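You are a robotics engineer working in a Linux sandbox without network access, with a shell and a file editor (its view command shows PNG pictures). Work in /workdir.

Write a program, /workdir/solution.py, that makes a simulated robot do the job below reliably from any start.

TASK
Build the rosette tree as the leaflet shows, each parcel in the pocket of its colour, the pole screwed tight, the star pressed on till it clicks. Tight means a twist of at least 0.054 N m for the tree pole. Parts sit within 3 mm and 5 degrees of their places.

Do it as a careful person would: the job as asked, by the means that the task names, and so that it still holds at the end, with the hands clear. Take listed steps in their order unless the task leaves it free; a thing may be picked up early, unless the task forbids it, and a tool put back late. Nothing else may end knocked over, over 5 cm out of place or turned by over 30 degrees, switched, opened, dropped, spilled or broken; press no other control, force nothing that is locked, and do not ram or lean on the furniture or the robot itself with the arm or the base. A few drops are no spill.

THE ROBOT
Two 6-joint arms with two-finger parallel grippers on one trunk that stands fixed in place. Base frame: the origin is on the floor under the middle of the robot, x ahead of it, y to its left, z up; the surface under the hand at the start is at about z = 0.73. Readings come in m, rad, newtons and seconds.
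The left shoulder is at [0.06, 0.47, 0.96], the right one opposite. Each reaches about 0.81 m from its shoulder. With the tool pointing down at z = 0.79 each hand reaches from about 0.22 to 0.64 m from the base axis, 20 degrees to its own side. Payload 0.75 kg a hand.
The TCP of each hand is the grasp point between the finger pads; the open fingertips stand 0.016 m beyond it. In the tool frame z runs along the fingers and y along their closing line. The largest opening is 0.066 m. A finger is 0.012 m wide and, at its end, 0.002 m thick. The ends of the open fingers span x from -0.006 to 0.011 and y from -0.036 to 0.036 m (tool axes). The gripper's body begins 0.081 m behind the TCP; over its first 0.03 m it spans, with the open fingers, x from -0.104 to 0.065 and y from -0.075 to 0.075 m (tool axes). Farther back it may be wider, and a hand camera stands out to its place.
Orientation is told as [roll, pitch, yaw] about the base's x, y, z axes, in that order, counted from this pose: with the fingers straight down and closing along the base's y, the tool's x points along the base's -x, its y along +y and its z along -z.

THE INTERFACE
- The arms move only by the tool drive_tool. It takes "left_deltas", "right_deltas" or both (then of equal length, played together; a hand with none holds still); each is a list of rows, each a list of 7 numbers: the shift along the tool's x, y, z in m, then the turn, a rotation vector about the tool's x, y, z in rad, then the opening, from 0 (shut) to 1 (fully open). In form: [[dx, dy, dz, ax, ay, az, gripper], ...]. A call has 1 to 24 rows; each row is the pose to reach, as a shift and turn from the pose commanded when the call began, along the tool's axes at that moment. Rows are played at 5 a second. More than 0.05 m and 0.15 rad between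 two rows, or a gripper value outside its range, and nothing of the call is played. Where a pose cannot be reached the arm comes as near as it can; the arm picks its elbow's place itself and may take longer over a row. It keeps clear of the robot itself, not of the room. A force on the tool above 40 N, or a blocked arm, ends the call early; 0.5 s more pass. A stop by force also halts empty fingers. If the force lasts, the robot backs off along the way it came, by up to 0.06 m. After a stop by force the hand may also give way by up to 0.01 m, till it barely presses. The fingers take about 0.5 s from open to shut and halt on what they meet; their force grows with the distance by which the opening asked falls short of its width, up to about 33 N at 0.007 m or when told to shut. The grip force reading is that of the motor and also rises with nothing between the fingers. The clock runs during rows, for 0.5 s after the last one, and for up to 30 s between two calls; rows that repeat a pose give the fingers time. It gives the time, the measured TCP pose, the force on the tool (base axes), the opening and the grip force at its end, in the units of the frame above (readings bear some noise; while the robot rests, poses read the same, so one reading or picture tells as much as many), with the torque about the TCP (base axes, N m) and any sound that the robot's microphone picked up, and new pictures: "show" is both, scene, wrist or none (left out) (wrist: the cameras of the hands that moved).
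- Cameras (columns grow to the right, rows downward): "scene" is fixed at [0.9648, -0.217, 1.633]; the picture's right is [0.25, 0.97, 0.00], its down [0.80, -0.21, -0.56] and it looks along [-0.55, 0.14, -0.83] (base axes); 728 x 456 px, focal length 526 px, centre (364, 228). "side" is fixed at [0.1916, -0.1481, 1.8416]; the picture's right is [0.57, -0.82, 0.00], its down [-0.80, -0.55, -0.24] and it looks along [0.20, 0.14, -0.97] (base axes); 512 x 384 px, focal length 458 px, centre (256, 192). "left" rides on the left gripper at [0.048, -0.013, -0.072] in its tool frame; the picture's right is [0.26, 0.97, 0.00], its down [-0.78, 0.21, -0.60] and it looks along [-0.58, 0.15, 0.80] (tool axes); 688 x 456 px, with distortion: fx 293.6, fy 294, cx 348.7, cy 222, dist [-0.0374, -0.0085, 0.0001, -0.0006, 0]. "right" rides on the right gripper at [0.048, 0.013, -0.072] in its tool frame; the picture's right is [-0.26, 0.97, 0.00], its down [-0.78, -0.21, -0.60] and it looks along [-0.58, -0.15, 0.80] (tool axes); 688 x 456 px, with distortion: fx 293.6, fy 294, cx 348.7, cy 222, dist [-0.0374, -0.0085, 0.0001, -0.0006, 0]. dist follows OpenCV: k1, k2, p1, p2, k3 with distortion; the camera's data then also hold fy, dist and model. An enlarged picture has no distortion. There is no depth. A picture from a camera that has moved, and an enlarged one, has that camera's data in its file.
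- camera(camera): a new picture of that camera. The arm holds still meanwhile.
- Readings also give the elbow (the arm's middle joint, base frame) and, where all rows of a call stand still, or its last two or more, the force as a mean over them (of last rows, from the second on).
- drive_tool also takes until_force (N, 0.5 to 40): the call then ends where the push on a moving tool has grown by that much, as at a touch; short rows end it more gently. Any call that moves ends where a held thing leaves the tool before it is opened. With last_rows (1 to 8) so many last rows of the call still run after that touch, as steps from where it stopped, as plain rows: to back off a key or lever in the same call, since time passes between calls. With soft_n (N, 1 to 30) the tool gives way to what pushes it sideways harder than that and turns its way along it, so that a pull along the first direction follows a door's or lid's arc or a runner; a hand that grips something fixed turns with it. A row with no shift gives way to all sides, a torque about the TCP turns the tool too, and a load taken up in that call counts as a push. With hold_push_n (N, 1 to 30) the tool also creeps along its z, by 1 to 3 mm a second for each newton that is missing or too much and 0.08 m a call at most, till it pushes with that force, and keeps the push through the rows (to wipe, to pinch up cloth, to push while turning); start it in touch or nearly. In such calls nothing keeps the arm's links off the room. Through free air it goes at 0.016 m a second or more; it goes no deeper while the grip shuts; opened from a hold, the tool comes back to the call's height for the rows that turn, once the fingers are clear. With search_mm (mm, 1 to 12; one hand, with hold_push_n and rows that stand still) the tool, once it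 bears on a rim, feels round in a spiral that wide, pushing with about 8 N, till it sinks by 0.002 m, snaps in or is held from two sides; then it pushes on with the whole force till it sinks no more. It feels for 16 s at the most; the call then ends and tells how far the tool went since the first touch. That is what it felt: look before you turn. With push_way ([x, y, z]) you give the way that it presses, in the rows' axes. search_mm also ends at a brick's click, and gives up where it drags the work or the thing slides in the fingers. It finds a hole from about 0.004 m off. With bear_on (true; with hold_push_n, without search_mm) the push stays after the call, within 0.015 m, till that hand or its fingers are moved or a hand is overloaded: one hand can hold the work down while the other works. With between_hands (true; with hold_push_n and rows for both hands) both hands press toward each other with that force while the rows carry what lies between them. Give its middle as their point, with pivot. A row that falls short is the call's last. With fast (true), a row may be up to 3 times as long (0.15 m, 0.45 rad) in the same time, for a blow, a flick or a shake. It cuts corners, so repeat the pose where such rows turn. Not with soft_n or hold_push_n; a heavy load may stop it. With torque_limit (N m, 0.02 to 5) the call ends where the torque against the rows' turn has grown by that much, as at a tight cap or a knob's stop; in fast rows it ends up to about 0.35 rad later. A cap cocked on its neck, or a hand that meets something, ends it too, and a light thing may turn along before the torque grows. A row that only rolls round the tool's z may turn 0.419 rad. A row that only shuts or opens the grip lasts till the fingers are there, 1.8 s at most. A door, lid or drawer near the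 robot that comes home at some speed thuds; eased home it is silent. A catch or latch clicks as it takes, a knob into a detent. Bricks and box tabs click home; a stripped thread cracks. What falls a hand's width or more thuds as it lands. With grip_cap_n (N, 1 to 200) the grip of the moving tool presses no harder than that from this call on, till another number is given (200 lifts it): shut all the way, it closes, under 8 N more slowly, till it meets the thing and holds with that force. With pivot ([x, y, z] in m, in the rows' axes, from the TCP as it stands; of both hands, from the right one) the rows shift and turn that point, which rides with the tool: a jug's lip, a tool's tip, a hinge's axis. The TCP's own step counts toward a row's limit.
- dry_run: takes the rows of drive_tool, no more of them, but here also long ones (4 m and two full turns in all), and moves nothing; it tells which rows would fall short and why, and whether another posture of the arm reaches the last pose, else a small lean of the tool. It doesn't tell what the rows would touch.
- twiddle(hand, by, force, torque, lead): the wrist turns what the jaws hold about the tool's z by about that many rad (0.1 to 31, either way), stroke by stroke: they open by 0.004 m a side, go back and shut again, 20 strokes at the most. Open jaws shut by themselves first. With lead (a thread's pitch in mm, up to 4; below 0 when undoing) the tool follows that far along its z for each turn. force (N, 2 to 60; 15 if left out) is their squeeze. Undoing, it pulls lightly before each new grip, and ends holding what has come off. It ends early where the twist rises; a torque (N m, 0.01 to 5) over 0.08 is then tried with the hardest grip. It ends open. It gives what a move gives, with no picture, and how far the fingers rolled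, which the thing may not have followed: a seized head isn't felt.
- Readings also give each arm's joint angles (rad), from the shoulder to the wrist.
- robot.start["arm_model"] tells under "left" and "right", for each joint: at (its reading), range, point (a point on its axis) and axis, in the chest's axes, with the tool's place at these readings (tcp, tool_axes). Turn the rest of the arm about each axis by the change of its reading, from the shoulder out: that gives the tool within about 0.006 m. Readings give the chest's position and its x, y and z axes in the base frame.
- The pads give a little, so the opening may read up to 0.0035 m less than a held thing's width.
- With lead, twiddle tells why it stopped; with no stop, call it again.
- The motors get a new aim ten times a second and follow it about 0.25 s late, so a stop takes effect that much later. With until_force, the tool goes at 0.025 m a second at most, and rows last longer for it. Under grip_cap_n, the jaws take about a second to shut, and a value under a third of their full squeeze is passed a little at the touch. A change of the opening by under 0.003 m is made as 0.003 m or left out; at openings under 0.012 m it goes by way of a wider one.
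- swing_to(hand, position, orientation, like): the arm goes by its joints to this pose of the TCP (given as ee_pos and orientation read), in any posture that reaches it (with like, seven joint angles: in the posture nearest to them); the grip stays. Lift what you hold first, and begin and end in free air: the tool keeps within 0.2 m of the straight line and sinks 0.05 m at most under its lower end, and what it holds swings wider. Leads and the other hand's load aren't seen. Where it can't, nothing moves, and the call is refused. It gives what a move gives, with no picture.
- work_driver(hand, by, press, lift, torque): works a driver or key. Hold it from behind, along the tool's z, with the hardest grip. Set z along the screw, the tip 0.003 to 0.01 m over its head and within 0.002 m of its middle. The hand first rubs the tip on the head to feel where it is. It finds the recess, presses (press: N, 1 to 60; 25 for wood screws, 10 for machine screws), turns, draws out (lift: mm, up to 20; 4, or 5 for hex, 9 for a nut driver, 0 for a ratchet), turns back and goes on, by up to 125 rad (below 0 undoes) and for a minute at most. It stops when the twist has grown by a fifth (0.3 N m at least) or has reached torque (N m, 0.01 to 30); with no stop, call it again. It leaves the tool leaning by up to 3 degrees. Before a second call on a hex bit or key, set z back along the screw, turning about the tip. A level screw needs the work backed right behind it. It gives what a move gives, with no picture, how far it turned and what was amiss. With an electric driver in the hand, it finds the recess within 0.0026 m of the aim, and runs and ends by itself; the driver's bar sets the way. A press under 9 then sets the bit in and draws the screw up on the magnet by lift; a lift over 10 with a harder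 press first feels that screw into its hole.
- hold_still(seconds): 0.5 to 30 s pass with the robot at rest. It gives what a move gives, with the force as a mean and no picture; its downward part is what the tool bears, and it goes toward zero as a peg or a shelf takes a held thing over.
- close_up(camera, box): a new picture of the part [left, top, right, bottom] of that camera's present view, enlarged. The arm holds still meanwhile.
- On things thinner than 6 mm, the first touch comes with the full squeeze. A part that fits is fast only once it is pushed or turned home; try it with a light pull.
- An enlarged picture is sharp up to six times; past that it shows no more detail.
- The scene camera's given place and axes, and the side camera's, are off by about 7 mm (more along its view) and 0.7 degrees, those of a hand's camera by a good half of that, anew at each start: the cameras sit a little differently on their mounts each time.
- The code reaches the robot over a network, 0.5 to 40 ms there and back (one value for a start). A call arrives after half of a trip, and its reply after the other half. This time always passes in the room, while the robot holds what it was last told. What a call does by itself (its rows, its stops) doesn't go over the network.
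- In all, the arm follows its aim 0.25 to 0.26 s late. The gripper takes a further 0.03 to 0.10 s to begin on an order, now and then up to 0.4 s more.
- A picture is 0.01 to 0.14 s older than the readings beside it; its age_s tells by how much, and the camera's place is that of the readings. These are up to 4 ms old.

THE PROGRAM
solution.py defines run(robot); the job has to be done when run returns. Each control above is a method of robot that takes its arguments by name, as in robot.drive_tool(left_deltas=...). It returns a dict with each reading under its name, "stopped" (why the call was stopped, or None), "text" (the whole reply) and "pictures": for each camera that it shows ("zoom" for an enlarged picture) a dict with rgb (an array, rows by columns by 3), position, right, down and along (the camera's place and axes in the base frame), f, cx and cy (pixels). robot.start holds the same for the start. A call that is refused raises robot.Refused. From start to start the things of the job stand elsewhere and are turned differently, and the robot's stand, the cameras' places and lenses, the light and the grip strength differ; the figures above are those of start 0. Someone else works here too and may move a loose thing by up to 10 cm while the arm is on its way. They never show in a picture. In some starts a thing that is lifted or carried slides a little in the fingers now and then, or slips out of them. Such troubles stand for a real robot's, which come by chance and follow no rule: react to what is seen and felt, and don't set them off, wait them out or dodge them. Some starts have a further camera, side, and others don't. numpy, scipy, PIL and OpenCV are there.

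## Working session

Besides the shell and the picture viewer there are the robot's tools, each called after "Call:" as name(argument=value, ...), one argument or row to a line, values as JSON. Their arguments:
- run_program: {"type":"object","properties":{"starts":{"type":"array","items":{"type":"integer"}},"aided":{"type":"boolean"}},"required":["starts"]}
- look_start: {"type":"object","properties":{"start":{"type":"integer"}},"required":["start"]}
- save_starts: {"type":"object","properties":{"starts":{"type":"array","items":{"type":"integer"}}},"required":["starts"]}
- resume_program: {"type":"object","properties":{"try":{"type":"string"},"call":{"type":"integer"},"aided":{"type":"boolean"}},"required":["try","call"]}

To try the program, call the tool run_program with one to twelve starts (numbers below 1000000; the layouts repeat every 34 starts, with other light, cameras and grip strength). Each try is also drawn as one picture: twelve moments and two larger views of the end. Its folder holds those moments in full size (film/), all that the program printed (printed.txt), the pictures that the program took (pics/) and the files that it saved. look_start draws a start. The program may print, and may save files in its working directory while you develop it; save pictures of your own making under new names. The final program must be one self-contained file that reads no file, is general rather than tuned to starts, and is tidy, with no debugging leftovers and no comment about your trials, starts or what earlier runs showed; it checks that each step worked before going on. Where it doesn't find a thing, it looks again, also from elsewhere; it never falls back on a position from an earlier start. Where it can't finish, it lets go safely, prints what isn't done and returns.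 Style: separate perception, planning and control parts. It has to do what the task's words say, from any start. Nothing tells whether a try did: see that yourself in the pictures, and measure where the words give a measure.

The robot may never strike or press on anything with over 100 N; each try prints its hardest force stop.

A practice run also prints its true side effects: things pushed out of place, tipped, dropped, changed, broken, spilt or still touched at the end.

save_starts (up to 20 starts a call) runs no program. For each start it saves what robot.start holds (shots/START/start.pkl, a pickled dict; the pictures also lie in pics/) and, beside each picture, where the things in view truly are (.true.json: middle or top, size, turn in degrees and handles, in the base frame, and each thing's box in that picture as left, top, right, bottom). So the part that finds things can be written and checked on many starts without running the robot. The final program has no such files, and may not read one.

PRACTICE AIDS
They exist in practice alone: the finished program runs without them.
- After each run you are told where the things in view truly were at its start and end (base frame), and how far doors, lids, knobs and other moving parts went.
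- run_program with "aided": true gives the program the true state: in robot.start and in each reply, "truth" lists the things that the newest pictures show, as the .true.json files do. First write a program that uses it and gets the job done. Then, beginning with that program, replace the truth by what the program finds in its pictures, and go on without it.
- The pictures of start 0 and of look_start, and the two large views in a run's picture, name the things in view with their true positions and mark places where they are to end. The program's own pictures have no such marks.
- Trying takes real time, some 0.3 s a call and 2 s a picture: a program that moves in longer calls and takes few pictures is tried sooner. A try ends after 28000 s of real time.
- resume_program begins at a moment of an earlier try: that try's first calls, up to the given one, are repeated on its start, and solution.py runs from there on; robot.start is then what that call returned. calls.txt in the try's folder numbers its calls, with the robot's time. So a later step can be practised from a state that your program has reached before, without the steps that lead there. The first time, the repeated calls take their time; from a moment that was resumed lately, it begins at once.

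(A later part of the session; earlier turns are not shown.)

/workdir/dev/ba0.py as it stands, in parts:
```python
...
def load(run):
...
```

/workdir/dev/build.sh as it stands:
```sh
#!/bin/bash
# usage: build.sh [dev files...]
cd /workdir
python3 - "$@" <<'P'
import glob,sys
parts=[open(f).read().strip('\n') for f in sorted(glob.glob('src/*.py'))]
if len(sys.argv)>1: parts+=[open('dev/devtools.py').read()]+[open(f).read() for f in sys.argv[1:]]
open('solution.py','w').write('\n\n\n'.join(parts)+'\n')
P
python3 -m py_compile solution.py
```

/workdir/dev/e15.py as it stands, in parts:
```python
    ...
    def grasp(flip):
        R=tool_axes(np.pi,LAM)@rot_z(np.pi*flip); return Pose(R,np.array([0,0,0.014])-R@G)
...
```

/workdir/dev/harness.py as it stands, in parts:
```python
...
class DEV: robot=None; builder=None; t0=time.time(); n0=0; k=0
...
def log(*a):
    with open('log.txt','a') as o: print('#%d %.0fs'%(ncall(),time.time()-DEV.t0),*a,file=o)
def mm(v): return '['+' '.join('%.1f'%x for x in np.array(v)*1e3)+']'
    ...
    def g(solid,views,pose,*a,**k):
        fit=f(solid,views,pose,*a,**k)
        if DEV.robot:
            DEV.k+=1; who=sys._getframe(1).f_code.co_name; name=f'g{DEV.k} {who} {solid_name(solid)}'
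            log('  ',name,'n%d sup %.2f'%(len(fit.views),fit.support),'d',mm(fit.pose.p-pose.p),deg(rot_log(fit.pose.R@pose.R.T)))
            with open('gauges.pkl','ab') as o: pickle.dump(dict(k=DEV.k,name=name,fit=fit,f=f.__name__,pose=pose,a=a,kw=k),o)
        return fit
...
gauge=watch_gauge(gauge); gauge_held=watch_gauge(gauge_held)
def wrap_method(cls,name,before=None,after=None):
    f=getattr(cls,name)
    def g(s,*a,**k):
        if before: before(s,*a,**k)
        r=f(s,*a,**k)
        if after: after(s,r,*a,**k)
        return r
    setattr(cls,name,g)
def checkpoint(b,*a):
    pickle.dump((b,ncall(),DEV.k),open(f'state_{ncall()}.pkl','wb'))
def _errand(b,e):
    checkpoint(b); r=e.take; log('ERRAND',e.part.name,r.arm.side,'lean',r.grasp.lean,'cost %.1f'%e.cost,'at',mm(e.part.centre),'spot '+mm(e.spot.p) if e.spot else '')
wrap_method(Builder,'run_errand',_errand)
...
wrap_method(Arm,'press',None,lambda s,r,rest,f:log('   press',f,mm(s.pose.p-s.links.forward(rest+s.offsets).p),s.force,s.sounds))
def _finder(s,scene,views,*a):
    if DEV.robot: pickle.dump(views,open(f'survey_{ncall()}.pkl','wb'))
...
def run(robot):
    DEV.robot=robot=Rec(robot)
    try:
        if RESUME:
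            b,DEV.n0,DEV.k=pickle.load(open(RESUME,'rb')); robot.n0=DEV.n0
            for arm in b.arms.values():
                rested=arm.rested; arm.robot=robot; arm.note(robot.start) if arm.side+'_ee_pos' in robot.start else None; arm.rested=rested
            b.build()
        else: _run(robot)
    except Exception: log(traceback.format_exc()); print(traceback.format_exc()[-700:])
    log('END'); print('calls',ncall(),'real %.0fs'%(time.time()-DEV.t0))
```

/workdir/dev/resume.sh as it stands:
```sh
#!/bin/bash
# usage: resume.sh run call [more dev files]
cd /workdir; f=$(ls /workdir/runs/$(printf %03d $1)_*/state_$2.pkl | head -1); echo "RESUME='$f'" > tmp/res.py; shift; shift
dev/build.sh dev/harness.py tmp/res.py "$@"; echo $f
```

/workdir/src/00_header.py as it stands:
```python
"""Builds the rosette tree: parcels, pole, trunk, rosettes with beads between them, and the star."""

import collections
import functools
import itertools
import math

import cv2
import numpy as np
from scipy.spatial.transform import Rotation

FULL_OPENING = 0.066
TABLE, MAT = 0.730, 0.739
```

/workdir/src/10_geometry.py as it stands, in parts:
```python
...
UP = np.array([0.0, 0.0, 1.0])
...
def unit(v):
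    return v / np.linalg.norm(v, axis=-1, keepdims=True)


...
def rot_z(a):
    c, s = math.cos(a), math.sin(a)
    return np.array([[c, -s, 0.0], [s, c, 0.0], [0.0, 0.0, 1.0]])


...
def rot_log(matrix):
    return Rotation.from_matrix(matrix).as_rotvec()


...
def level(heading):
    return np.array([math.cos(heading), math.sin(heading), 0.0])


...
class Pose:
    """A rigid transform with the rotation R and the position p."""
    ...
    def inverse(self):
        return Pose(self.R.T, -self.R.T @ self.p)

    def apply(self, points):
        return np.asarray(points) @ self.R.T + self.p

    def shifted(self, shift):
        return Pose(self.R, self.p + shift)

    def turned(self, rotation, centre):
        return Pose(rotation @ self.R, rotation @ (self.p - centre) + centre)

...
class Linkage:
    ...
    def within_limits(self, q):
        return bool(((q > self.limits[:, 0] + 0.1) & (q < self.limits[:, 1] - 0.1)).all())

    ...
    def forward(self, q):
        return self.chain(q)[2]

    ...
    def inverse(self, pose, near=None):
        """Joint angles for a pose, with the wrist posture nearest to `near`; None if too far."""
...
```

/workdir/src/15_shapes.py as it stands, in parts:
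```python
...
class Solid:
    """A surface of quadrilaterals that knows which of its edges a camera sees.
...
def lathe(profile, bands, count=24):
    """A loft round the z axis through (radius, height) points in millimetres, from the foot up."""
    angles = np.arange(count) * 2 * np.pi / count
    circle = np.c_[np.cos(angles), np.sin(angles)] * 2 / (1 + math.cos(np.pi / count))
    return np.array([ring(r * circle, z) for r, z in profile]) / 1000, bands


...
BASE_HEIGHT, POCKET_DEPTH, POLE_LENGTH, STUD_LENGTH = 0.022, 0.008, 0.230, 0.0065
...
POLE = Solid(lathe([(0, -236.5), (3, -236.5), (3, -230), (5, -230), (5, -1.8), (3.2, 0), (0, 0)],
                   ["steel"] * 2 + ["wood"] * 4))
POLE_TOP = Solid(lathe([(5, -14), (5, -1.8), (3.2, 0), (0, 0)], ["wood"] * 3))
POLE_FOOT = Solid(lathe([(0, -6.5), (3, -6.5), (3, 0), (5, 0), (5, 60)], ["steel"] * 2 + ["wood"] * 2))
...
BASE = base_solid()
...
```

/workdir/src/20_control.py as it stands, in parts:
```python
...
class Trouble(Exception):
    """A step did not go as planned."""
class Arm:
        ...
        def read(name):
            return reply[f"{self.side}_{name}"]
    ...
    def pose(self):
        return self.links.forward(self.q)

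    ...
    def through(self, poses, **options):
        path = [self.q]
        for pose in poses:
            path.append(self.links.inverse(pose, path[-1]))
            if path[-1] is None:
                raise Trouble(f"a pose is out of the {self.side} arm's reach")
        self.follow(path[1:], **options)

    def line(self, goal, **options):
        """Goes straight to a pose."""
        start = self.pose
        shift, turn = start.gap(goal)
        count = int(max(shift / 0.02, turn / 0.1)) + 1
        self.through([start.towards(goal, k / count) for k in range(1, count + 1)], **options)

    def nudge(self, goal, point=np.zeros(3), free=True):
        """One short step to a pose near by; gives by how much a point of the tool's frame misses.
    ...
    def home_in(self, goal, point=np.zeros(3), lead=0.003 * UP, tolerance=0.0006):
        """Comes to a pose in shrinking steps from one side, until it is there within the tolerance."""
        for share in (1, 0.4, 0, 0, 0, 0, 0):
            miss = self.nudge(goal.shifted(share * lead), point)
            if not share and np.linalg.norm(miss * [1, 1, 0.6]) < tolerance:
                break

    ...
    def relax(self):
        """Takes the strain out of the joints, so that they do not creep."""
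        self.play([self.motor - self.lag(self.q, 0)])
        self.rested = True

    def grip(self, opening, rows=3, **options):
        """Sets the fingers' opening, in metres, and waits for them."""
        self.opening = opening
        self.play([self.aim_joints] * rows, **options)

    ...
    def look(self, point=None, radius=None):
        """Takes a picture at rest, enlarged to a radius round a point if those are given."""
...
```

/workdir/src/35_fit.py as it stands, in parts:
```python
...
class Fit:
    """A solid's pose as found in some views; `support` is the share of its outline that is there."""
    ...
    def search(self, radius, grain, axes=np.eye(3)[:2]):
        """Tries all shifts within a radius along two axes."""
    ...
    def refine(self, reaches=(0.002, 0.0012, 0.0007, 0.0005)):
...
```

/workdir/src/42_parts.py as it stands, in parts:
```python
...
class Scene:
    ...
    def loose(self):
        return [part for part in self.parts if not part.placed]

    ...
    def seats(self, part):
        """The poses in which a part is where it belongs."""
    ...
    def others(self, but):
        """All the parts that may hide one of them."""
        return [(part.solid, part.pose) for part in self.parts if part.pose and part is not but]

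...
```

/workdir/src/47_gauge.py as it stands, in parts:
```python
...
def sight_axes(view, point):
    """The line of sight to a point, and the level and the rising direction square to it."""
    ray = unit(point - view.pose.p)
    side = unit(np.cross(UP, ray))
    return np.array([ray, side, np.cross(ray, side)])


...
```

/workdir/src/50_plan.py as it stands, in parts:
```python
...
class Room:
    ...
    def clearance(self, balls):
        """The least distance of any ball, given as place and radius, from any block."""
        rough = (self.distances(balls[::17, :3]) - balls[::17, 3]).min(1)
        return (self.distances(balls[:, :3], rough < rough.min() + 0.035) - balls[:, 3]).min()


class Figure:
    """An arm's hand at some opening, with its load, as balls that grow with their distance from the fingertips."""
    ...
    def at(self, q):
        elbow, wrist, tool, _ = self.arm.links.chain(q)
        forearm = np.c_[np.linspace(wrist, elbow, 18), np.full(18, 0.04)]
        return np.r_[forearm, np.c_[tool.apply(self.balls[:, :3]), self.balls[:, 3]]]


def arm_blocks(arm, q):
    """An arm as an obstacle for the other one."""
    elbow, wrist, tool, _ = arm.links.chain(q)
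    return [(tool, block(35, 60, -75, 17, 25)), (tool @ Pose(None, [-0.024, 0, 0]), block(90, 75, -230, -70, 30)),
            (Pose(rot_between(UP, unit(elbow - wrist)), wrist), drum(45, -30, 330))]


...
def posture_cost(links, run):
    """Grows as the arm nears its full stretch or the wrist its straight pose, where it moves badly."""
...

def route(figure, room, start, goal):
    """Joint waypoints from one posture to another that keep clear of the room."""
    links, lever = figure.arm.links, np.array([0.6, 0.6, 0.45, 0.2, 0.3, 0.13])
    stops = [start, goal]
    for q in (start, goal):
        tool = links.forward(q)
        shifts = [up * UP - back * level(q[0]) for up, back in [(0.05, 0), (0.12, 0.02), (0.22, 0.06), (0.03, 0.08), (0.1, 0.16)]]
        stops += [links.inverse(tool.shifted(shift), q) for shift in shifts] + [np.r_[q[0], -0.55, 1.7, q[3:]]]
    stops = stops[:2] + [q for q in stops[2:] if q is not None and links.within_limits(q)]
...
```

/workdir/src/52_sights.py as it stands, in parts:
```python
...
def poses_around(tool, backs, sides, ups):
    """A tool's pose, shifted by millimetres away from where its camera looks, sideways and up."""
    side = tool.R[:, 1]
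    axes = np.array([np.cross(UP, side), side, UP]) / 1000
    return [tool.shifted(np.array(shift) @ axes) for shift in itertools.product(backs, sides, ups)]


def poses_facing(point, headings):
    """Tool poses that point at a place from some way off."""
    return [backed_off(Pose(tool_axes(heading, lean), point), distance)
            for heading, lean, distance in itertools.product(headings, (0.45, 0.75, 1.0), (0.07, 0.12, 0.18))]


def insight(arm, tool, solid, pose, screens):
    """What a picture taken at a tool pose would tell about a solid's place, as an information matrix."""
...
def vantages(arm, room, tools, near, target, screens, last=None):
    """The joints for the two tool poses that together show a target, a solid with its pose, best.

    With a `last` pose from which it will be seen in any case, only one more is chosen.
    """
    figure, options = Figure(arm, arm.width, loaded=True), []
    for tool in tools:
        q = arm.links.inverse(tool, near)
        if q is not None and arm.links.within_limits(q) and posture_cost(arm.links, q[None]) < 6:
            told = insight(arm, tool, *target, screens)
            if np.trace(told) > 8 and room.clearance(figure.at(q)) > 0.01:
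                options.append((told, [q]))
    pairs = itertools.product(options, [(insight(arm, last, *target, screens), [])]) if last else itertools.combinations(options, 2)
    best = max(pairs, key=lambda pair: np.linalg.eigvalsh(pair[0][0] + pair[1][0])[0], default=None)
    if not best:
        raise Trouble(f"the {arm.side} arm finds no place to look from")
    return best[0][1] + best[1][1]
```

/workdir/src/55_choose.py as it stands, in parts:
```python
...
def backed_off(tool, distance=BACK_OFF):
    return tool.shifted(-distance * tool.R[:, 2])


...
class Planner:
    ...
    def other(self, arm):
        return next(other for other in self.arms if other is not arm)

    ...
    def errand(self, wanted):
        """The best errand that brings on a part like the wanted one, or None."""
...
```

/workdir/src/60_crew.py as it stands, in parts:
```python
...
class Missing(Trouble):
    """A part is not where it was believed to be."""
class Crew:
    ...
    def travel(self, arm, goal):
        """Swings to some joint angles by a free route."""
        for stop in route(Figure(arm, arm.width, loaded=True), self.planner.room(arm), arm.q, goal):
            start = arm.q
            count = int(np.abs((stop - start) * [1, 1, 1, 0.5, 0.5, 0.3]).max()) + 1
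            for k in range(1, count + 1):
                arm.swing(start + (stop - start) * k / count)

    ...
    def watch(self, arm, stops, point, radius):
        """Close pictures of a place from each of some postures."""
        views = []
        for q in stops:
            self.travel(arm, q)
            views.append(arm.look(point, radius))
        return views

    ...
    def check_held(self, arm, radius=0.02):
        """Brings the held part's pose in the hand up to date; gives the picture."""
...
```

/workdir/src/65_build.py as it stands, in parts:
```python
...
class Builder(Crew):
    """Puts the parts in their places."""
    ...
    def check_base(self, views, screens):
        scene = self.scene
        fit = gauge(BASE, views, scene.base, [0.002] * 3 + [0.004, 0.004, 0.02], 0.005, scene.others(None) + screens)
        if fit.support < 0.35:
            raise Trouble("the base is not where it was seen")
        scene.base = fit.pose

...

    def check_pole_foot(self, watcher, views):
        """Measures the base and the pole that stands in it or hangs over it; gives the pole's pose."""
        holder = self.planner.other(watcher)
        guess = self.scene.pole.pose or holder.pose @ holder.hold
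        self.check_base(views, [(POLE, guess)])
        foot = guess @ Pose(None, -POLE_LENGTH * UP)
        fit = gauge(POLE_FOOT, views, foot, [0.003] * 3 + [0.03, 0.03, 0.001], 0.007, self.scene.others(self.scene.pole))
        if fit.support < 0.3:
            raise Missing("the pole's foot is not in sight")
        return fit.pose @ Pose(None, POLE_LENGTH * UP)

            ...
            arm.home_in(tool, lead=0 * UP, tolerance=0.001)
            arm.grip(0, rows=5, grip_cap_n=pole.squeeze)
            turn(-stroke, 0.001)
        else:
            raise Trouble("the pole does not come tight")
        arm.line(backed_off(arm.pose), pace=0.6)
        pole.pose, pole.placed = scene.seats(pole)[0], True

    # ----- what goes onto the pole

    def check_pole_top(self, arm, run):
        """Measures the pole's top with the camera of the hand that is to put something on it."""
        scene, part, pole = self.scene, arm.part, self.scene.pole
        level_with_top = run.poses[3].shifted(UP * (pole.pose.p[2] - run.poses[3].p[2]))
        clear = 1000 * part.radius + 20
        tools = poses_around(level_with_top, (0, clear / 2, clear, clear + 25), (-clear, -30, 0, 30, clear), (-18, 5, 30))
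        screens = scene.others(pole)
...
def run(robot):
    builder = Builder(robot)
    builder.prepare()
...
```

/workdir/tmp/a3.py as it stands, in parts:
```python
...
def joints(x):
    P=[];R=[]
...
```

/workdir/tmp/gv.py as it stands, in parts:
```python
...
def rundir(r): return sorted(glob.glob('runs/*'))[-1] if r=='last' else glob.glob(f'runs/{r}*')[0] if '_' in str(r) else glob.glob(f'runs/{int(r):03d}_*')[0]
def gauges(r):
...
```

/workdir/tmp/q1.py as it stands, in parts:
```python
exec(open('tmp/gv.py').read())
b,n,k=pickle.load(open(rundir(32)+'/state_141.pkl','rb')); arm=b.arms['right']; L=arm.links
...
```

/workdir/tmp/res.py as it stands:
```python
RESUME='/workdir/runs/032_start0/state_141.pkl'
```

```bash
cd /workdir && cat > tmp/r1.py <<'P'
exec(open('tmp/gv.py').read())
b,_,_=pickle.load(open(rundir(36)+'/state_529.pkl','rb'))
want=b.scene.loose()[0]; e=b.planner.errand(want); run=e.take; arm=run.arm; part=e.part
arm.motor=run.joints[0]-arm.offsets; arm.part=part; arm.hold=run.grasp.pose.inverse(); part.pose=None; arm.width=0.02
put=b.planner.put(arm,part,run.grasp,arm.hold); print(put.cost,put.joints.round(2)); print(arm.q)
pole=b.scene.pole
level_with_top = put.poses[3].shifted(UP * (pole.pose.p[2] - put.poses[3].p[2]))
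clear = 1000 * part.radius + 20
tools = poses_around(level_with_top, (0, clear / 2, clear, clear + 25), (-clear, -30, 0, 30, clear), (-18, 5, 30))
room=b.planner.room(arm)
stops = vantages(arm, room, tools, put.joints[0], (POLE_TOP, pole.pose), b.scene.others(pole))
fig=Figure(arm,arm.width,True)
for q in [arm.q]+stops: print(q,mm(arm.links.forward(q).p),room.clearance(fig.at(q)))
print(mm(pole.pose.p), mm(b.scene.leaflet.p))
for a,c in zip([arm.q]+stops,stops+[put.joints[0]]):
    t=time.time()
    try: print(route(fig,room,a,c),time.time()-t)
    except Trouble as x: print(x)
    print([round(room.clearance(fig.at(a+(c-a)*k/12))*1e3) for k in range(13)])
P
python3 tmp/r1.py
cat > tmp/r2.py <<'P'
exec(open('tmp/gv.py').read())
G=gauges(36)
for k in range(66,93,2):
    base=G[k-1]['fit'].pose; g=G[k]; f=g['fit']
    foot=Pose(f.pose.R,base.p+UP*0.001)
    f2=Fit(POLE_FOOT,f.views,foot,[0.0002,0.0002,0.003,0.03,0.03,0.001]); f2.screens=f.screens; f2.search(0.004,0.0004,np.array([UP,UP*0])).refine()
    v=f.views[0]; ray=unit(f.pose.p-v.pose.p); d=f.pose.p-base.p; t=(d[:2]@ray[:2])/(ray[:2]@ray[:2])
    print(k,mm(base.inverse().apply(f2.pose.p)),'%.2f'%f2.support,'slid',mm(d-t*ray),ray.round(2))
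P
python3 tmp/r2.py; python3 tmp/gv.py 36 5 300 66 68 70 76 82 86 90 92 96 97 99 102
```

```text
0.5718637607439404 [[-0.95  0.7   0.93  0.66  0.62 -0.79]
 [-0.95  0.76  1.1   0.93  0.46 -1.11]
 [-0.95  0.84  1.15  1.21  0.39 -1.41]
 [-0.96  0.96  1.16  1.49  0.36 -1.72]
 [-1.    0.77  1.43  1.69  0.4  -1.95]]
[-0.588   0.6367  1.8562 -1.0249 -0.5757  0.6377]
[-0.588   0.6367  1.8562 -1.0249 -0.5757  0.6377] [572.2 240.2 827.3] 0.058017985818224295
[-1.0944  0.9508  0.5905  0.7209  0.7741 -0.8725] [474.1 -131.5 994.0] 0.013511352975528424
[-0.7967  0.5961  1.2469  0.7152  0.3533 -0.8234] [562.9 20.4 993.5] 0.012664098841390954
[526.8 -58.8 988.7] [660.2 -58.9 739.0]
no free route for the left arm
[58, 40, 47, 51, 2, -4, -4, -3, -3, -4, 4, 11, 14]
no free route for the left arm
[14, 0, -5, -3, -4, -4, -1, -3, -3, -3, -5, -1, 13]
[array([-0.7967,  0.5573,  1.1438,  0.5254,  0.4694, -0.6167]), array([-0.9534,  0.6971,  0.9294,  0.657 ,  0.6187, -0.787 ])] 0.028908729553222656
[13, 6, -1, -4, -3, -3, -1, 2, 7, 12, 16, 20, 24]
66 [-0.1 -0.0 1.2] 0.08 slid [4.1 0.5 17.6] [ 0.11 -0.81 -0.57]
68 [0.1 0.1 3.1] 0.76 slid [0.1 0.1 3.1] [ 0.38 -0.83 -0.4 ]
70 [0.1 0.0 2.4] 0.67 slid [0.2 0.1 2.4] [ 0.38 -0.83 -0.41]
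72 [0.1 0.1 2.2] 0.69 slid [0.2 0.1 2.2] [ 0.38 -0.83 -0.41]
74 [0.1 0.0 1.9] 0.69 slid [0.2 0.1 1.9] [ 0.38 -0.83 -0.41]
76 [0.1 0.0 2.1] 0.68 slid [0.2 0.1 2.0] [ 0.38 -0.83 -0.41]
78 [0.1 0.0 1.4] 0.64 slid [0.1 0.1 1.9] [ 0.38 -0.83 -0.41]
80 [0.1 0.0 1.6] 0.66 slid [0.1 0.1 1.6] [ 0.38 -0.83 -0.42]
82 [0.1 0.0 1.3] 0.69 slid [0.1 0.1 1.3] [ 0.38 -0.83 -0.42]
84 [0.1 0.0 1.1] 0.70 slid [0.2 0.1 1.1] [ 0.38 -0.82 -0.42]
86 [0.1 0.0 5.5] 0.67 slid [0.1 0.1 0.8] [ 0.38 -0.82 -0.42]
88 [0.1 0.0 6.1] 0.70 slid [0.1 0.1 0.6] [ 0.38 -0.82 -0.42]
90 [0.1 0.0 5.9] 0.70 slid [0.1 0.1 0.4] [ 0.38 -0.82 -0.42]
92 [0.1 0.0 5.7] 0.68 slid [0.1 0.1 0.1] [ 0.38 -0.82 -0.42]
```

View /workdir/tmp/a.png

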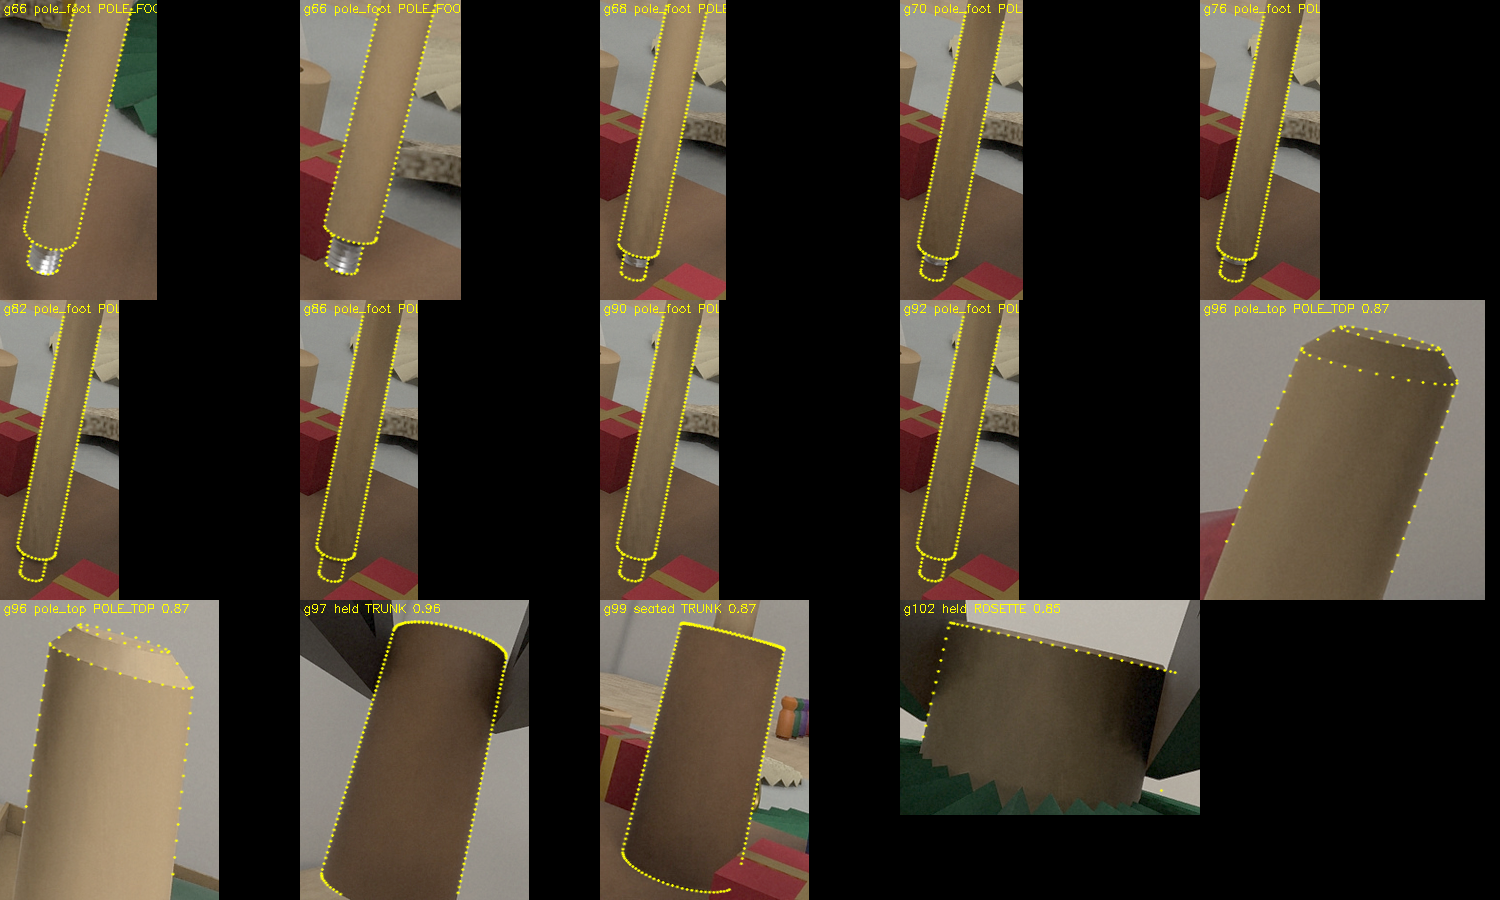

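```bash
cd /workdir && python3 - <<'P'
f='src/50_plan.py'; s=open(f).read()
s=s[:s.index("def route(")]+'''def detours(links, q):
    """Postures round about one: with the tool drawn back, aside and up, and with the arm folded."""
    tool, axes = links.forward(q), np.array([-level(q[0]), level(q[0] + np.pi / 2), UP])
    shifts = itertools.product((0, 0.06, 0.16), (-0.05, 0, 0.05), (0, 0.04, 0.1, 0.2))
    postures = [links.inverse(tool.shifted(np.array(shift) @ axes), q) for shift in shifts] + [np.r_[q[0], -0.55, 1.7, q[3:]]]
    return [q for q in postures if q is not None and links.within_limits(q)]


def route(figure, room, start, goal):
    """Joint waypoints from one posture to another that keep clear of the room."""
    links, lever, margin = figure.arm.links, np.array([0.6, 0.6, 0.45, 0.2, 0.3, 0.13]), 0.02
    ends = [(q, room.clearance(figure.at(q))) for q in (start, goal)]

    def length(a, b):
        return np.linalg.norm((b - a) * lever, axis=-1)

    def spare(q):
        need = min(margin, *(min(clear, 0.7 * clear) - 0.001 + 0.12 * length(q, end) for end, clear in ends))
        return room.clearance(figure.at(q)) - need

    def free(a, b):
        gone, whole = 0.0, length(a, b)
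        while gone < whole:
            left = spare(a + (b - a) * gone / whole)
            if left < 0:
                return False
            gone += max(0.006, 0.6 * left)
        return True

    if free(start, goal):
        return [goal]
    stops = np.array([start, goal] + [q for q in detours(links, start) + detours(links, goal) if spare(q) > 0])
    costs, tried = length(stops[:, None], stops) + 0.05, set()
    while True:
        total, before = dijkstra(costs, indices=1, return_predecessors=True)
        if np.isinf(total[0]):
            raise Trouble(f"no free route for the {figure.arm.side} arm")
        way = [0]
        while way[-1] != 1:
            way.append(before[way[-1]])
        for i, j in set(zip(way, way[1:])) - tried:
            tried.add((i, j))
            if not free(stops[i], stops[j]):
                costs[i, j] = costs[j, i] = np.inf
        if np.isfinite(costs[way[:-1], way[1:]]).all():
            return stops[way[1:]]
'''
open(f,'w').write(s)
f='src/00_header.py'; s=open(f).read()
s=s.replace("from scipy.spatial","from scipy.sparse.csgraph import dijkstra\nfrom scipy.spatial"); open(f,'w').write(s)
f='src/52_sights.py'; s=open(f).read()
s=s.replace('''        if q is not None and arm.links.within_limits(q) and posture_cost(arm.links, q[None]) < 6:
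            told = insight(arm, tool, *target, screens)
            if np.trace(told) > 8 and room.clearance(figure.at(q)) > 0.01:
                options.append((told, [q]))
''','''        if q is not None and arm.links.within_limits(q) and (cost := posture_cost(arm.links, q[None])) < 6:
            told = insight(arm, tool, *target, screens)
            if np.trace(told) > 8 and room.clearance(figure.at(q)) > 0.01:
                options.append((told / (1 + cost), [q]))
'''); open(f,'w').write(s)
P
python3 tmp/r1.py | tail -14
```

```text
[-1.1379  0.7372  0.9923  0.907   0.6758 -1.124 ] [436.1 -109.3 994.0] 0.0246878311149986
[526.8 -58.8 988.7] [660.2 -58.9 739.0]
[[-0.6983  0.6051  1.2311  0.5011  0.3043 -0.5698]
 [-0.7967  0.5961  1.2469  0.7152  0.3533 -0.8234]] 0.11178755760192871
[58, 48, 47, 57, 67, 64, 43, 27, 16, 9, 7, 9, 13]
[[-0.7967  0.563   1.1676  0.5564  0.444  -0.6513]
 [-0.8951  0.5578  0.9757  0.523   0.6635 -0.6194]
 [-1.1379  0.7181  0.893   0.8039  0.7537 -0.9876]
 [-1.1379  0.7372  0.9923  0.907   0.6758 -1.124 ]] 0.24141812324523926
[13, -2, -3, -4, -3, -2, -3, -3, -3, -3, -5, 10, 25]
[[-1.1379  0.7181  0.893   0.8039  0.7537 -0.9876]
 [-1.0461  0.7134  0.7666  0.6414  0.7914 -0.7645]
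 [-0.9534  0.6971  0.9294  0.657   0.6187 -0.787 ]] 0.08092856407165527
[25, 17, 9, 1, -2, -3, -3, 0, 5, 9, 14, 19, 24]
```

```bash
cd /workdir && python3 - <<'P'
f='src/65_build.py'; s=open(f).read()
a=s.index("    def check_pole_foot("); b=s.index("    # ----- what goes onto the pole")
s=s[:a]+'''    def check_pole_foot(self, views, guess):
        """Measures the base and the pole that stands in it or hangs over it; gives the pole's pose."""
        scene, foot = self.scene, Pose(None, -POLE_LENGTH * UP)
        self.check_base(views, [(POLE, guess)])
        screens = scene.others(scene.pole) + [(BASE, scene.base)]
        fit = gauge(POLE_FOOT, views, guess @ foot, [0.003] * 3 + [0.03, 0.03, 0.001], 0.007, screens)
        if fit.support < 0.3:
            raise Missing("the pole's foot is not in sight")
        return fit.pose @ foot.inverse()

    def pole_gap(self, watcher, guess):
        """How high the foot of the pole stands over the base, given that it is over the hole."""
        view = watcher.look(self.scene.base.p + 0.02 * UP, 0.045)
        seen = self.check_pole_foot([view], guess)
        foot, eye = self.scene.base.inverse().apply([seen.apply(-POLE_LENGTH * UP), view.pose.p])
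        ray = foot - eye
        return foot[2] - ray[2] * (foot[:2] @ ray[:2]) / (ray[:2] @ ray[:2])

    def seat_pole(self, arm, run):
        """Sets the pole's stud into the base while the other hand watches, and screws it tight."""
        scene, pole, watcher = self.scene, arm.part, self.planner.other(arm)
        upright = scene.base.inverse() @ run.poses[1] @ arm.hold

        def tool(gap):
            return scene.base @ upright.shifted(gap * UP) @ arm.hold.inverse()

        self.travel(arm, run.joints[0])
        self.check_held(arm)
        arm.line(tool(STUD_LENGTH + 0.012), pace=0.6)
        arm.relax()
        watcher.grip(FULL_OPENING)
        room = self.planner.room(watcher, [shape for q in run.joints for shape in arm_blocks(arm, q)])
        heading = math.atan2(*(scene.base.p - watcher.links.shoulder)[1::-1])
        tools = poses_facing(scene.base.p + 0.01 * UP, heading + np.linspace(-1, 1, 7))
        stops = vantages(watcher, room, tools, None, (POLE_FOOT, scene.base), scene.others(pole))
        views = self.watch(watcher, stops, scene.base.p + 0.02 * UP, 0.045)
        arm.hold = arm.pose.inverse() @ self.check_pole_foot(views, arm.pose @ arm.hold)
        tip = arm.hold.apply(pole.tip)
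        for attempt in range(12):
            aside = 0.0005 * math.sqrt(attempt) * level(2.4 * attempt)
            arm.home_in(tool(STUD_LENGTH + 0.002).shifted(aside), tip, tolerance=0.0005)
            for depth in (0.0005, 0.003, 0.0055):
                arm.nudge(tool(STUD_LENGTH - depth).shifted(aside), tip, free=False)
            if self.pole_gap(watcher, arm.pose @ arm.hold) < STUD_LENGTH - 0.002:
                return self.screw(arm, run, watcher)
            arm.line(tool(STUD_LENGTH + 0.005), pace=0.3)
        raise Trouble("the pole's stud does not go into the base")

    def screw(self, arm, run, watcher):
        """Turns the pole stroke by stroke, at last with the hardest grip, until a whole turn sinks it no further."""
        scene, pole = self.scene, arm.part
        strokes = math.ceil(pole.turns / (len(run.poses) - 2))
        angle = (len(run.poses) - 2) * 2 * np.pi / pole.turns
        grasp, gaps = (scene.base.inverse() @ run.poses[1]), []

        def turn(by, sink=0.0):
            start, shares = arm.pose, np.linspace(0, 1, int(abs(by) / 0.1) + 2)[1:]
            arm.through([start.turned(rot_z(by * share), scene.base.p).shifted(-UP * sink * share) for share in shares])

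        for _ in range(10 * strokes):
            turn(-angle, 0.001)
            pole.pose, arm.part = scene.seats(pole)[0], None
            arm.relax()
            arm.grip(0.024)
            gaps.append(self.pole_gap(watcher, pole.pose.shifted(UP * min(gaps, default=0.002))))
            if len(gaps) > strokes and gaps[-1] < 0.001 and gaps[-1 - strokes] - gaps[-1] < 0.0003:
                break
            turn(angle)
            arm.home_in(scene.base @ grasp, lead=0 * UP, tolerance=0.001)
            arm.grip(0, rows=5, grip_cap_n=pole.squeeze if gaps[-1] > 0.0005 else HARDEST_GRIP)
        else:
            raise Trouble("the pole does not come tight")
        arm.line(backed_off(arm.pose), pace=0.6)
        pole.pose, pole.placed = scene.seats(pole)[0], True

'''+s[b:]
open(f,'w').write(s)
f='src/00_header.py'; s=open(f).read()
s=s.replace("FULL_OPENING = 0.066","FULL_OPENING, HARDEST_GRIP = 0.066, 200"); open(f,'w').write(s)
f='dev/harness.py'; s=open(f).read()
s=s.replace("def _finder(","wrap_method(Builder,'pole_gap',None,lambda s,r,*a:log('   GAP %.2f'%(r*1e3)))\ndef _finder(")
s=s.replace("    except Exception: log(traceback","    except Exception:\n        if DEV.builder: checkpoint(DEV.builder)\n        log(traceback")
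s=s.replace("def _errand(b,e):\n    checkpoint(b);","def _errand(b,e):\n    DEV.builder=b; checkpoint(b);")
open(f,'w').write(s)
P
cat > dev/t2.py <<'P'
def screw_test(self, arm, run, watcher):
    scene, pole = self.scene, arm.part
    angle = (len(run.poses) - 2) * 2 * np.pi / pole.turns; grasp=scene.base.inverse() @ run.poses[1]; gaps=[]
    def turn(by, sink=0.0, **o):
        start, shares = arm.pose, np.linspace(0, 1, int(abs(by) / 0.1) + 2)[1:]
        try: arm.through([start.turned(rot_z(by * share), scene.base.p).shifted(-UP * sink * share) for share in shares], **o); st='-'
        except Trouble as e: st='STOP'
        return st, rot_log(arm.pose.R@start.R.T)[2]
    Trouble.__init__=_ti
    lim=[None]*3+[0.03,0.054,0.1,None,0.054,0.054,0.1,0.054,0.054,0.054,0.054,0.054,0.054,0.1,0.15,0.2,0.3,0.1,0.15,0.2,0.3,0.054]
    cap=[15]*20+[200]*5
    for k,l in enumerate(lim):
        st,a=turn(-angle,0.001,**({'torque_limit':l} if l else {})); tq=arm.reply[arm.side+'_ft_torque']; gf=arm.reply[arm.side+'_grasp_force']
        pole.pose, arm.part = scene.seats(pole)[0], None
        arm.relax(); arm.grip(0.024)
        gaps.append(self.pole_gap(watcher, pole.pose.shifted(UP * min(gaps, default=0.002))))
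        print(k,l,st,'%.2f'%a,'gap %.2f'%(gaps[-1]*1e3),gf,tq[2],arm.sounds[-1:])
        turn(-a); arm.home_in(scene.base @ grasp, lead=0 * UP, tolerance=0.001); arm.grip(0,rows=5,grip_cap_n=cap[min(k+1,len(cap)-1)])
    arm.grip(0.024); raise SystemError
Builder.screw=screw_test
P
dev/resume.sh 36 321 dev/t2.py
```

```text
/workdir/runs/036_start0/state_321.pkl
```

Call:
resume_program(
  try="036_start0",
  call=321,
)

```text
start 0: the program ran to its end; ended at 870 s after 303 calls; force stops 0; side effects: none; picture: runs/037_start0/film.png
truly, at the start (base frame, m): red toy parcel middle [0.318, -0.072, 0.751], turned -155.0 degrees; blue toy parcel middle [0.427, -0.046, 0.751], turned -165.0 degrees; red toy parcel middle [0.321, -0.022, 0.751], turned -6.0 degrees; blue toy parcel middle [0.343, -0.232, 0.751], turned 9.0 degrees; tree trunk middle [0.616, 0.114, 0.764], turned 150.0 degrees; giant green rosette middle [0.578, 0.24, 0.751], turned 95.0 degrees; red spacer bead middle [0.413, 0.221, 0.744], turned 21.0 degrees; huge cream rosette middle [0.611, -0.36, 0.751], turned 88.0 degrees; red spacer bead middle [0.328, 0.241, 0.744], turned -9.0 degrees; large green rosette middle [0.492, -0.217, 0.75], turned -90.0 degrees; red spacer bead middle [0.337, 0.279, 0.744], turned -85.0 degrees; medium cream rosette middle [0.428, 0.086, 0.75], turned 88.0 degrees; red spacer bead middle [0.412, -0.005, 0.744], turned -90.0 degrees; small green rosette middle [0.464, -0.419, 0.747], turned 159.0 degrees; red spacer bead middle [0.386, -0.063, 0.744], turned 180.0 degrees; little cream rosette middle [0.445, 0.31, 0.745], turned -69.0 degrees
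truly, at the end (base frame, m): red toy parcel middle [0.557, -0.097, 0.765], turned 179.0 degrees; blue toy parcel middle [0.557, -0.025, 0.765], turned 179.0 degrees; red toy parcel middle [0.487, -0.023, 0.765], turned -91.0 degrees; blue toy parcel middle [0.486, -0.096, 0.765], turned 180.0 degrees; tree trunk middle [0.616, 0.114, 0.764], turned 149.0 degrees; giant green rosette middle [0.578, 0.24, 0.751], turned 95.0 degrees; red spacer bead middle [0.413, 0.221, 0.744], turned 21.0 degrees; huge cream rosette middle [0.611, -0.36, 0.751], turned 88.0 degrees; red spacer bead middle [0.328, 0.241, 0.744], turned -9.0 degrees; large green rosette middle [0.492, -0.217, 0.75], turned -90.0 degrees; red spacer bead middle [0.337, 0.279, 0.744], turned -85.0 degrees; medium cream rosette middle [0.428, 0.086, 0.75], turned 88.0 degrees; red spacer bead middle [0.412, -0.005, 0.744], turned -90.0 degrees; small green rosette middle [0.464, -0.42, 0.747], turned 159.0 degrees; red spacer bead middle [0.386, -0.063, 0.744], turned 180.0 degrees; little cream rosette middle [0.445, 0.311, 0.745], turned -69.0 degrees
0 None - -1.57 gap 2.38 21.2 0.39 []
1 None - -1.57 gap 2.57 20.2 0.37 []
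2 None - -1.57 gap 2.37 18.4 0.37 []
3 0.03 - -1.57 gap 2.10 18.3 0.46 []
4 0.054 - -1.57 gap 1.85 14.8 0.38 []
5 0.1 - -1.57 gap 1.62 19.2 0.45 []
6 None - -1.58 gap 1.35 20.4 0.45 []
7 0.054 - -1.58 gap 1.12 20.7 0.4 []
8 0.054 - -1.57 gap 0.85 18.7 0.42 []
9 0.1 - -1.57 gap 0.60 20.2 0.42 []
10 0.054 - -1.57 gap 0.35 20.5 0.37 []
11 0.054 - -1.57 gap 3.03 19.9 0.44 []
12 0.054 - -1.57 gap 3.38 20.2 0.47 []
13 0.054 - -1.57 gap 3.29 20.6 0.46 []
14 0.054 - -1.58 gap 0.79 20.3 0.39 []
15 0.054 - -1.57 gap 3.74 19.5 0.31 []
16 0.1 - -1.57 gap 3.71 20.6 0.47 []
17 0.15 - -1.57 gap 2.42 18.9 0.47 []
18 0.2 - -1.58 gap 3.85 20.0 0.47 []
19 0.3 - -1.58 gap 3.56 20.3 0.45 []
20 0.1 STOP -0.71 gap 0.09 33.3 -0.03 []
21 0.15 - -1.57 gap 3.06 32.8 0.4 []
22 0.2 - -1.57 gap 2.98 33.0 0.46 []
23 0.3 - -1.57 gap 3.05 33.4 0.42 []
24 0.054 STOP -0.28 gap 0.11 32.8 0.12 []
ne 2065, in run
    b.build()
    ~~~~~~~^^
  File "solution.py", line 1963, in build
    self.run_errand(errand)
    ~~~~~~~~~~~~~~~^^^^^^^^
  File "solution.py", line 2034, in g
    r=f(s,*a,**k)
  File "solution.py", line 1946, in run_errand
    {"parcel": self.seat_parcel, "pole": self.seat_pole}.get(part.kind, self.thread)(arm, run)
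    ~~~~~~~~~~~~~~~~~~~~~~~~~~~~~~~~~~~~~~~~~~~~~~~~~~~~~~~~~~~~~~~~~~~~~~~~~~~~~~~~^^^^^^^^^^
  File "solution.py", line 1833, in seat_pole
    return self.screw(arm, run, watcher)
           ~~~~~~~~~~^^^^^^^^^^^^^^^^^^^
  File "solution.py", line 2096, in screw_test
    arm.grip(0.024); raise SystemError
                     ^^^^^^^^^^^^^^^^^
SystemError

calls 624 real 916s
```

```bash
cd /workdir && grep -i "torque" runs/037_start0/calls.log | grep -i stop | cut -c1-420; grep -A1 POLE_FOOT runs/037_start0/log.txt | grep -v '^--' | paste - - | cut -c1-140 | sed -n '10,24p'; FULL=1 python3 tmp/gv.py 37 3 520 88 90 92 94 98 110
```

```text
#575 drive_tool {'right_deltas': 23, 'torque_limit': 0.1} | t: 787.4 ; right joints allow a turn about the tool's z of: [3.142, -2.793] ; stopped in row 13 (right hand): the torque grew by the amount asked; the commanded pose is now the measured one
#614 drive_tool {'right_deltas': 23, 'torque_limit': 0.054} | t: 859.6 ; right joints allow a turn about the tool's z of: [2.618, -3.491] ; stopped in row 5 (right hand): the torque grew by the amount asked; the commanded pose is now the measured one
#441 459s    g84 check_pole_foot POLE_FOOT n1 sup 0.83 d [0.4 0.8 -0.1] [0.1 -0.0 -0.0]	#441 459s    GAP 1.35
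#450 492s    g86 check_pole_foot POLE_FOOT n1 sup 0.77 d [0.3 0.2 -0.2] [0.1 -0.0 -0.0]	#450 492s    GAP 1.12
#460 519s    g88 check_pole_foot POLE_FOOT n1 sup 0.81 d [0.1 0.3 -0.2] [0.1 -0.0 -0.0]	#460 519s    GAP 0.85
#469 548s    g90 check_pole_foot POLE_FOOT n1 sup 0.80 d [0.2 -0.1 -0.4] [0.2 -0.0 -0.0]	#469 548s    GAP 0.60
#478 575s    g92 check_pole_foot POLE_FOOT n1 sup 0.76 d [-0.7 0.4 -0.1] [0.1 -0.1 -0.0]	#478 575s    GAP 0.35
#487 602s    g94 check_pole_foot POLE_FOOT n1 sup 0.70 d [1.9 -3.8 0.7] [-0.5 -0.4 -0.0]	#487 602s    GAP 3.03
#496 626s    g96 check_pole_foot POLE_FOOT n1 sup 0.71 d [2.0 -3.6 1.2] [-0.5 -0.4 -0.0]	#496 626s    GAP 3.38
#509 651s    g98 check_pole_foot POLE_FOOT n1 sup 0.70 d [1.9 -3.6 1.1] [-0.5 -0.4 -0.0]	#509 651s    GAP 3.29
#519 676s    g100 check_pole_foot POLE_FOOT n1 sup 0.77 d [0.6 -0.8 -0.0] [0.2 0.0 -0.0]	#519 676s    GAP 0.79
#528 700s    g102 check_pole_foot POLE_FOOT n1 sup 0.71 d [2.0 -3.8 1.6] [-0.5 -0.4 -0.0]	#528 700s    GAP 3.74
#538 723s    g104 check_pole_foot POLE_FOOT n1 sup 0.72 d [1.8 -3.6 1.7] [-0.6 -0.5 -0.0]	#538 723s    GAP 3.71
#547 753s    g106 check_pole_foot POLE_FOOT n1 sup 0.73 d [1.7 -3.3 0.4] [-0.6 -0.4 -0.0]	#547 753s    GAP 2.42
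#556 778s    g108 check_pole_foot POLE_FOOT n1 sup 0.70 d [1.9 -3.4 1.7] [-0.6 -0.4 -0.0]	#556 778s    GAP 3.85
#565 801s    g110 check_pole_foot POLE_FOOT n1 sup 0.69 d [1.9 -3.5 1.4] [-0.6 -0.4 -0.0]	#565 801s    GAP 3.56
#579 822s    g112 check_pole_foot POLE_FOOT n1 sup 0.80 d [0.3 0.4 -0.1] [0.1 -0.1 -0.0]	#579 822s    GAP 0.09
```

View /workdir/tmp/a.png

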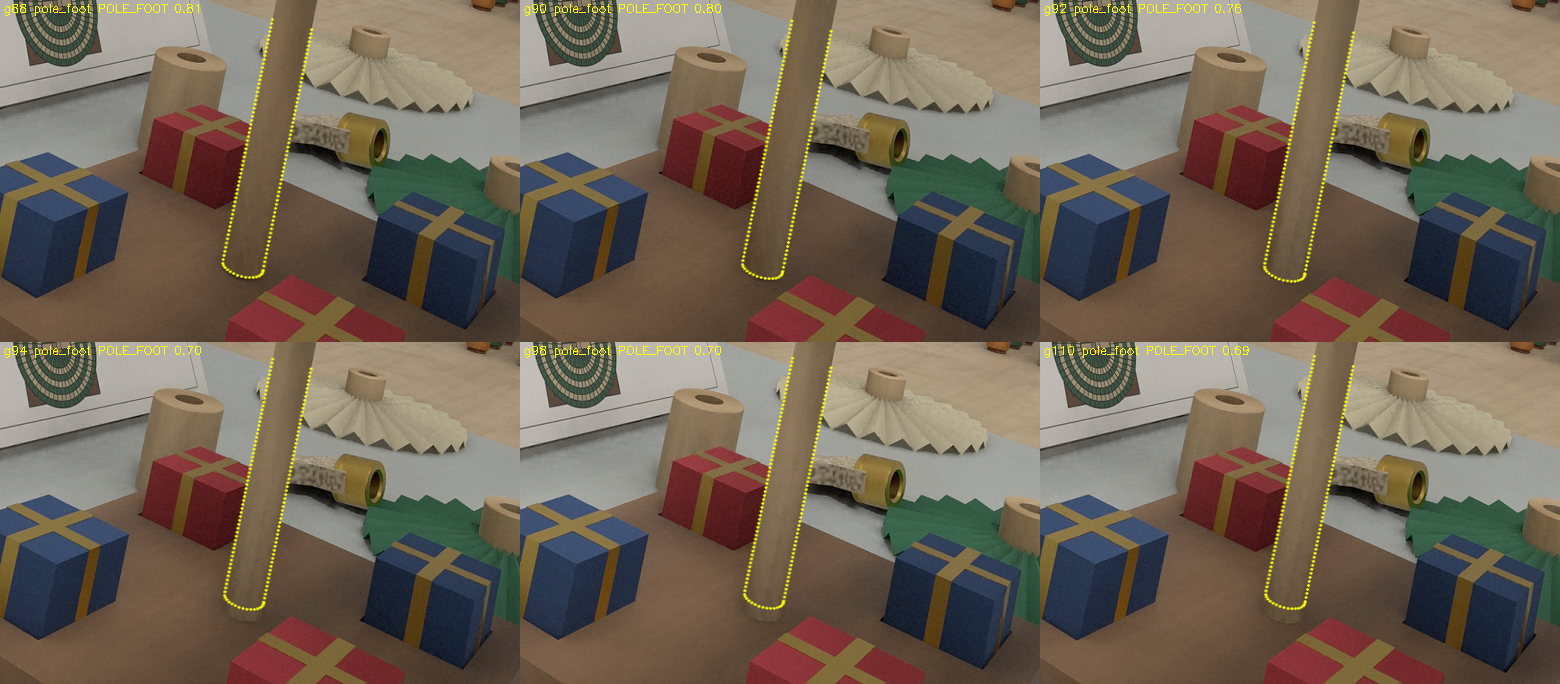

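```bash
cd /workdir && cat > tmp/r2.py <<'P'
exec(open('tmp/gv.py').read())
HEEL=Solid(lathe([(0,0),(5,0),(5,5)],['wood']*2))
for r in (36,37):
  G=gauges(r); out=[]
  for k in G:
    if 'POLE_FOOT' not in G[k]['name'] or len(G[k]['fit'].views)>1: continue
    base=G[k-1]['fit'].pose; f=G[k]['fit']
    f2=Fit(HEEL,f.views,base.shifted(UP*0.003),[0.0003,0.0003,0.003,0.01,0.01,0.001],0.0004,[s for s in f.screens[0] if s[0].quads.shape!=BASE.quads.shape])
    ray,side,rise=sight_axes(f.views[0],base.p)
    f2.search(0.0045,0.0003,np.array([UP,side*0.15])).refine((0.0007,0.0005))
    out.append('%.2f/%.2f'%(base.inverse().apply(f2.pose.p)[2]*1e3,f2.support))
  print(r,*out)
P
python3 tmp/r2.py
```

```text
36 0.74/0.59 0.77/0.52 2.19/0.44 0.93/0.42 0.75/0.47 0.79/0.44 1.63/0.50 1.37/0.48 1.12/0.56 0.87/0.56 0.63/0.67 0.39/0.53 0.18/0.39
37 0.71/0.53 0.75/0.52 0.75/0.46 2.59/0.63 0.91/0.46 0.77/0.58 0.77/0.45 1.62/0.61 1.37/0.60 1.13/0.61 0.86/0.63 0.63/0.84 0.37/0.58 0.15/0.44 0.11/0.47 0.12/0.39 0.14/0.49 0.11/0.40 0.11/0.37 0.14/0.45 0.12/0.38 0.13/0.40 0.09/0.46 0.11/0.37 0.09/0.50 0.10/0.46 0.11/0.46
```

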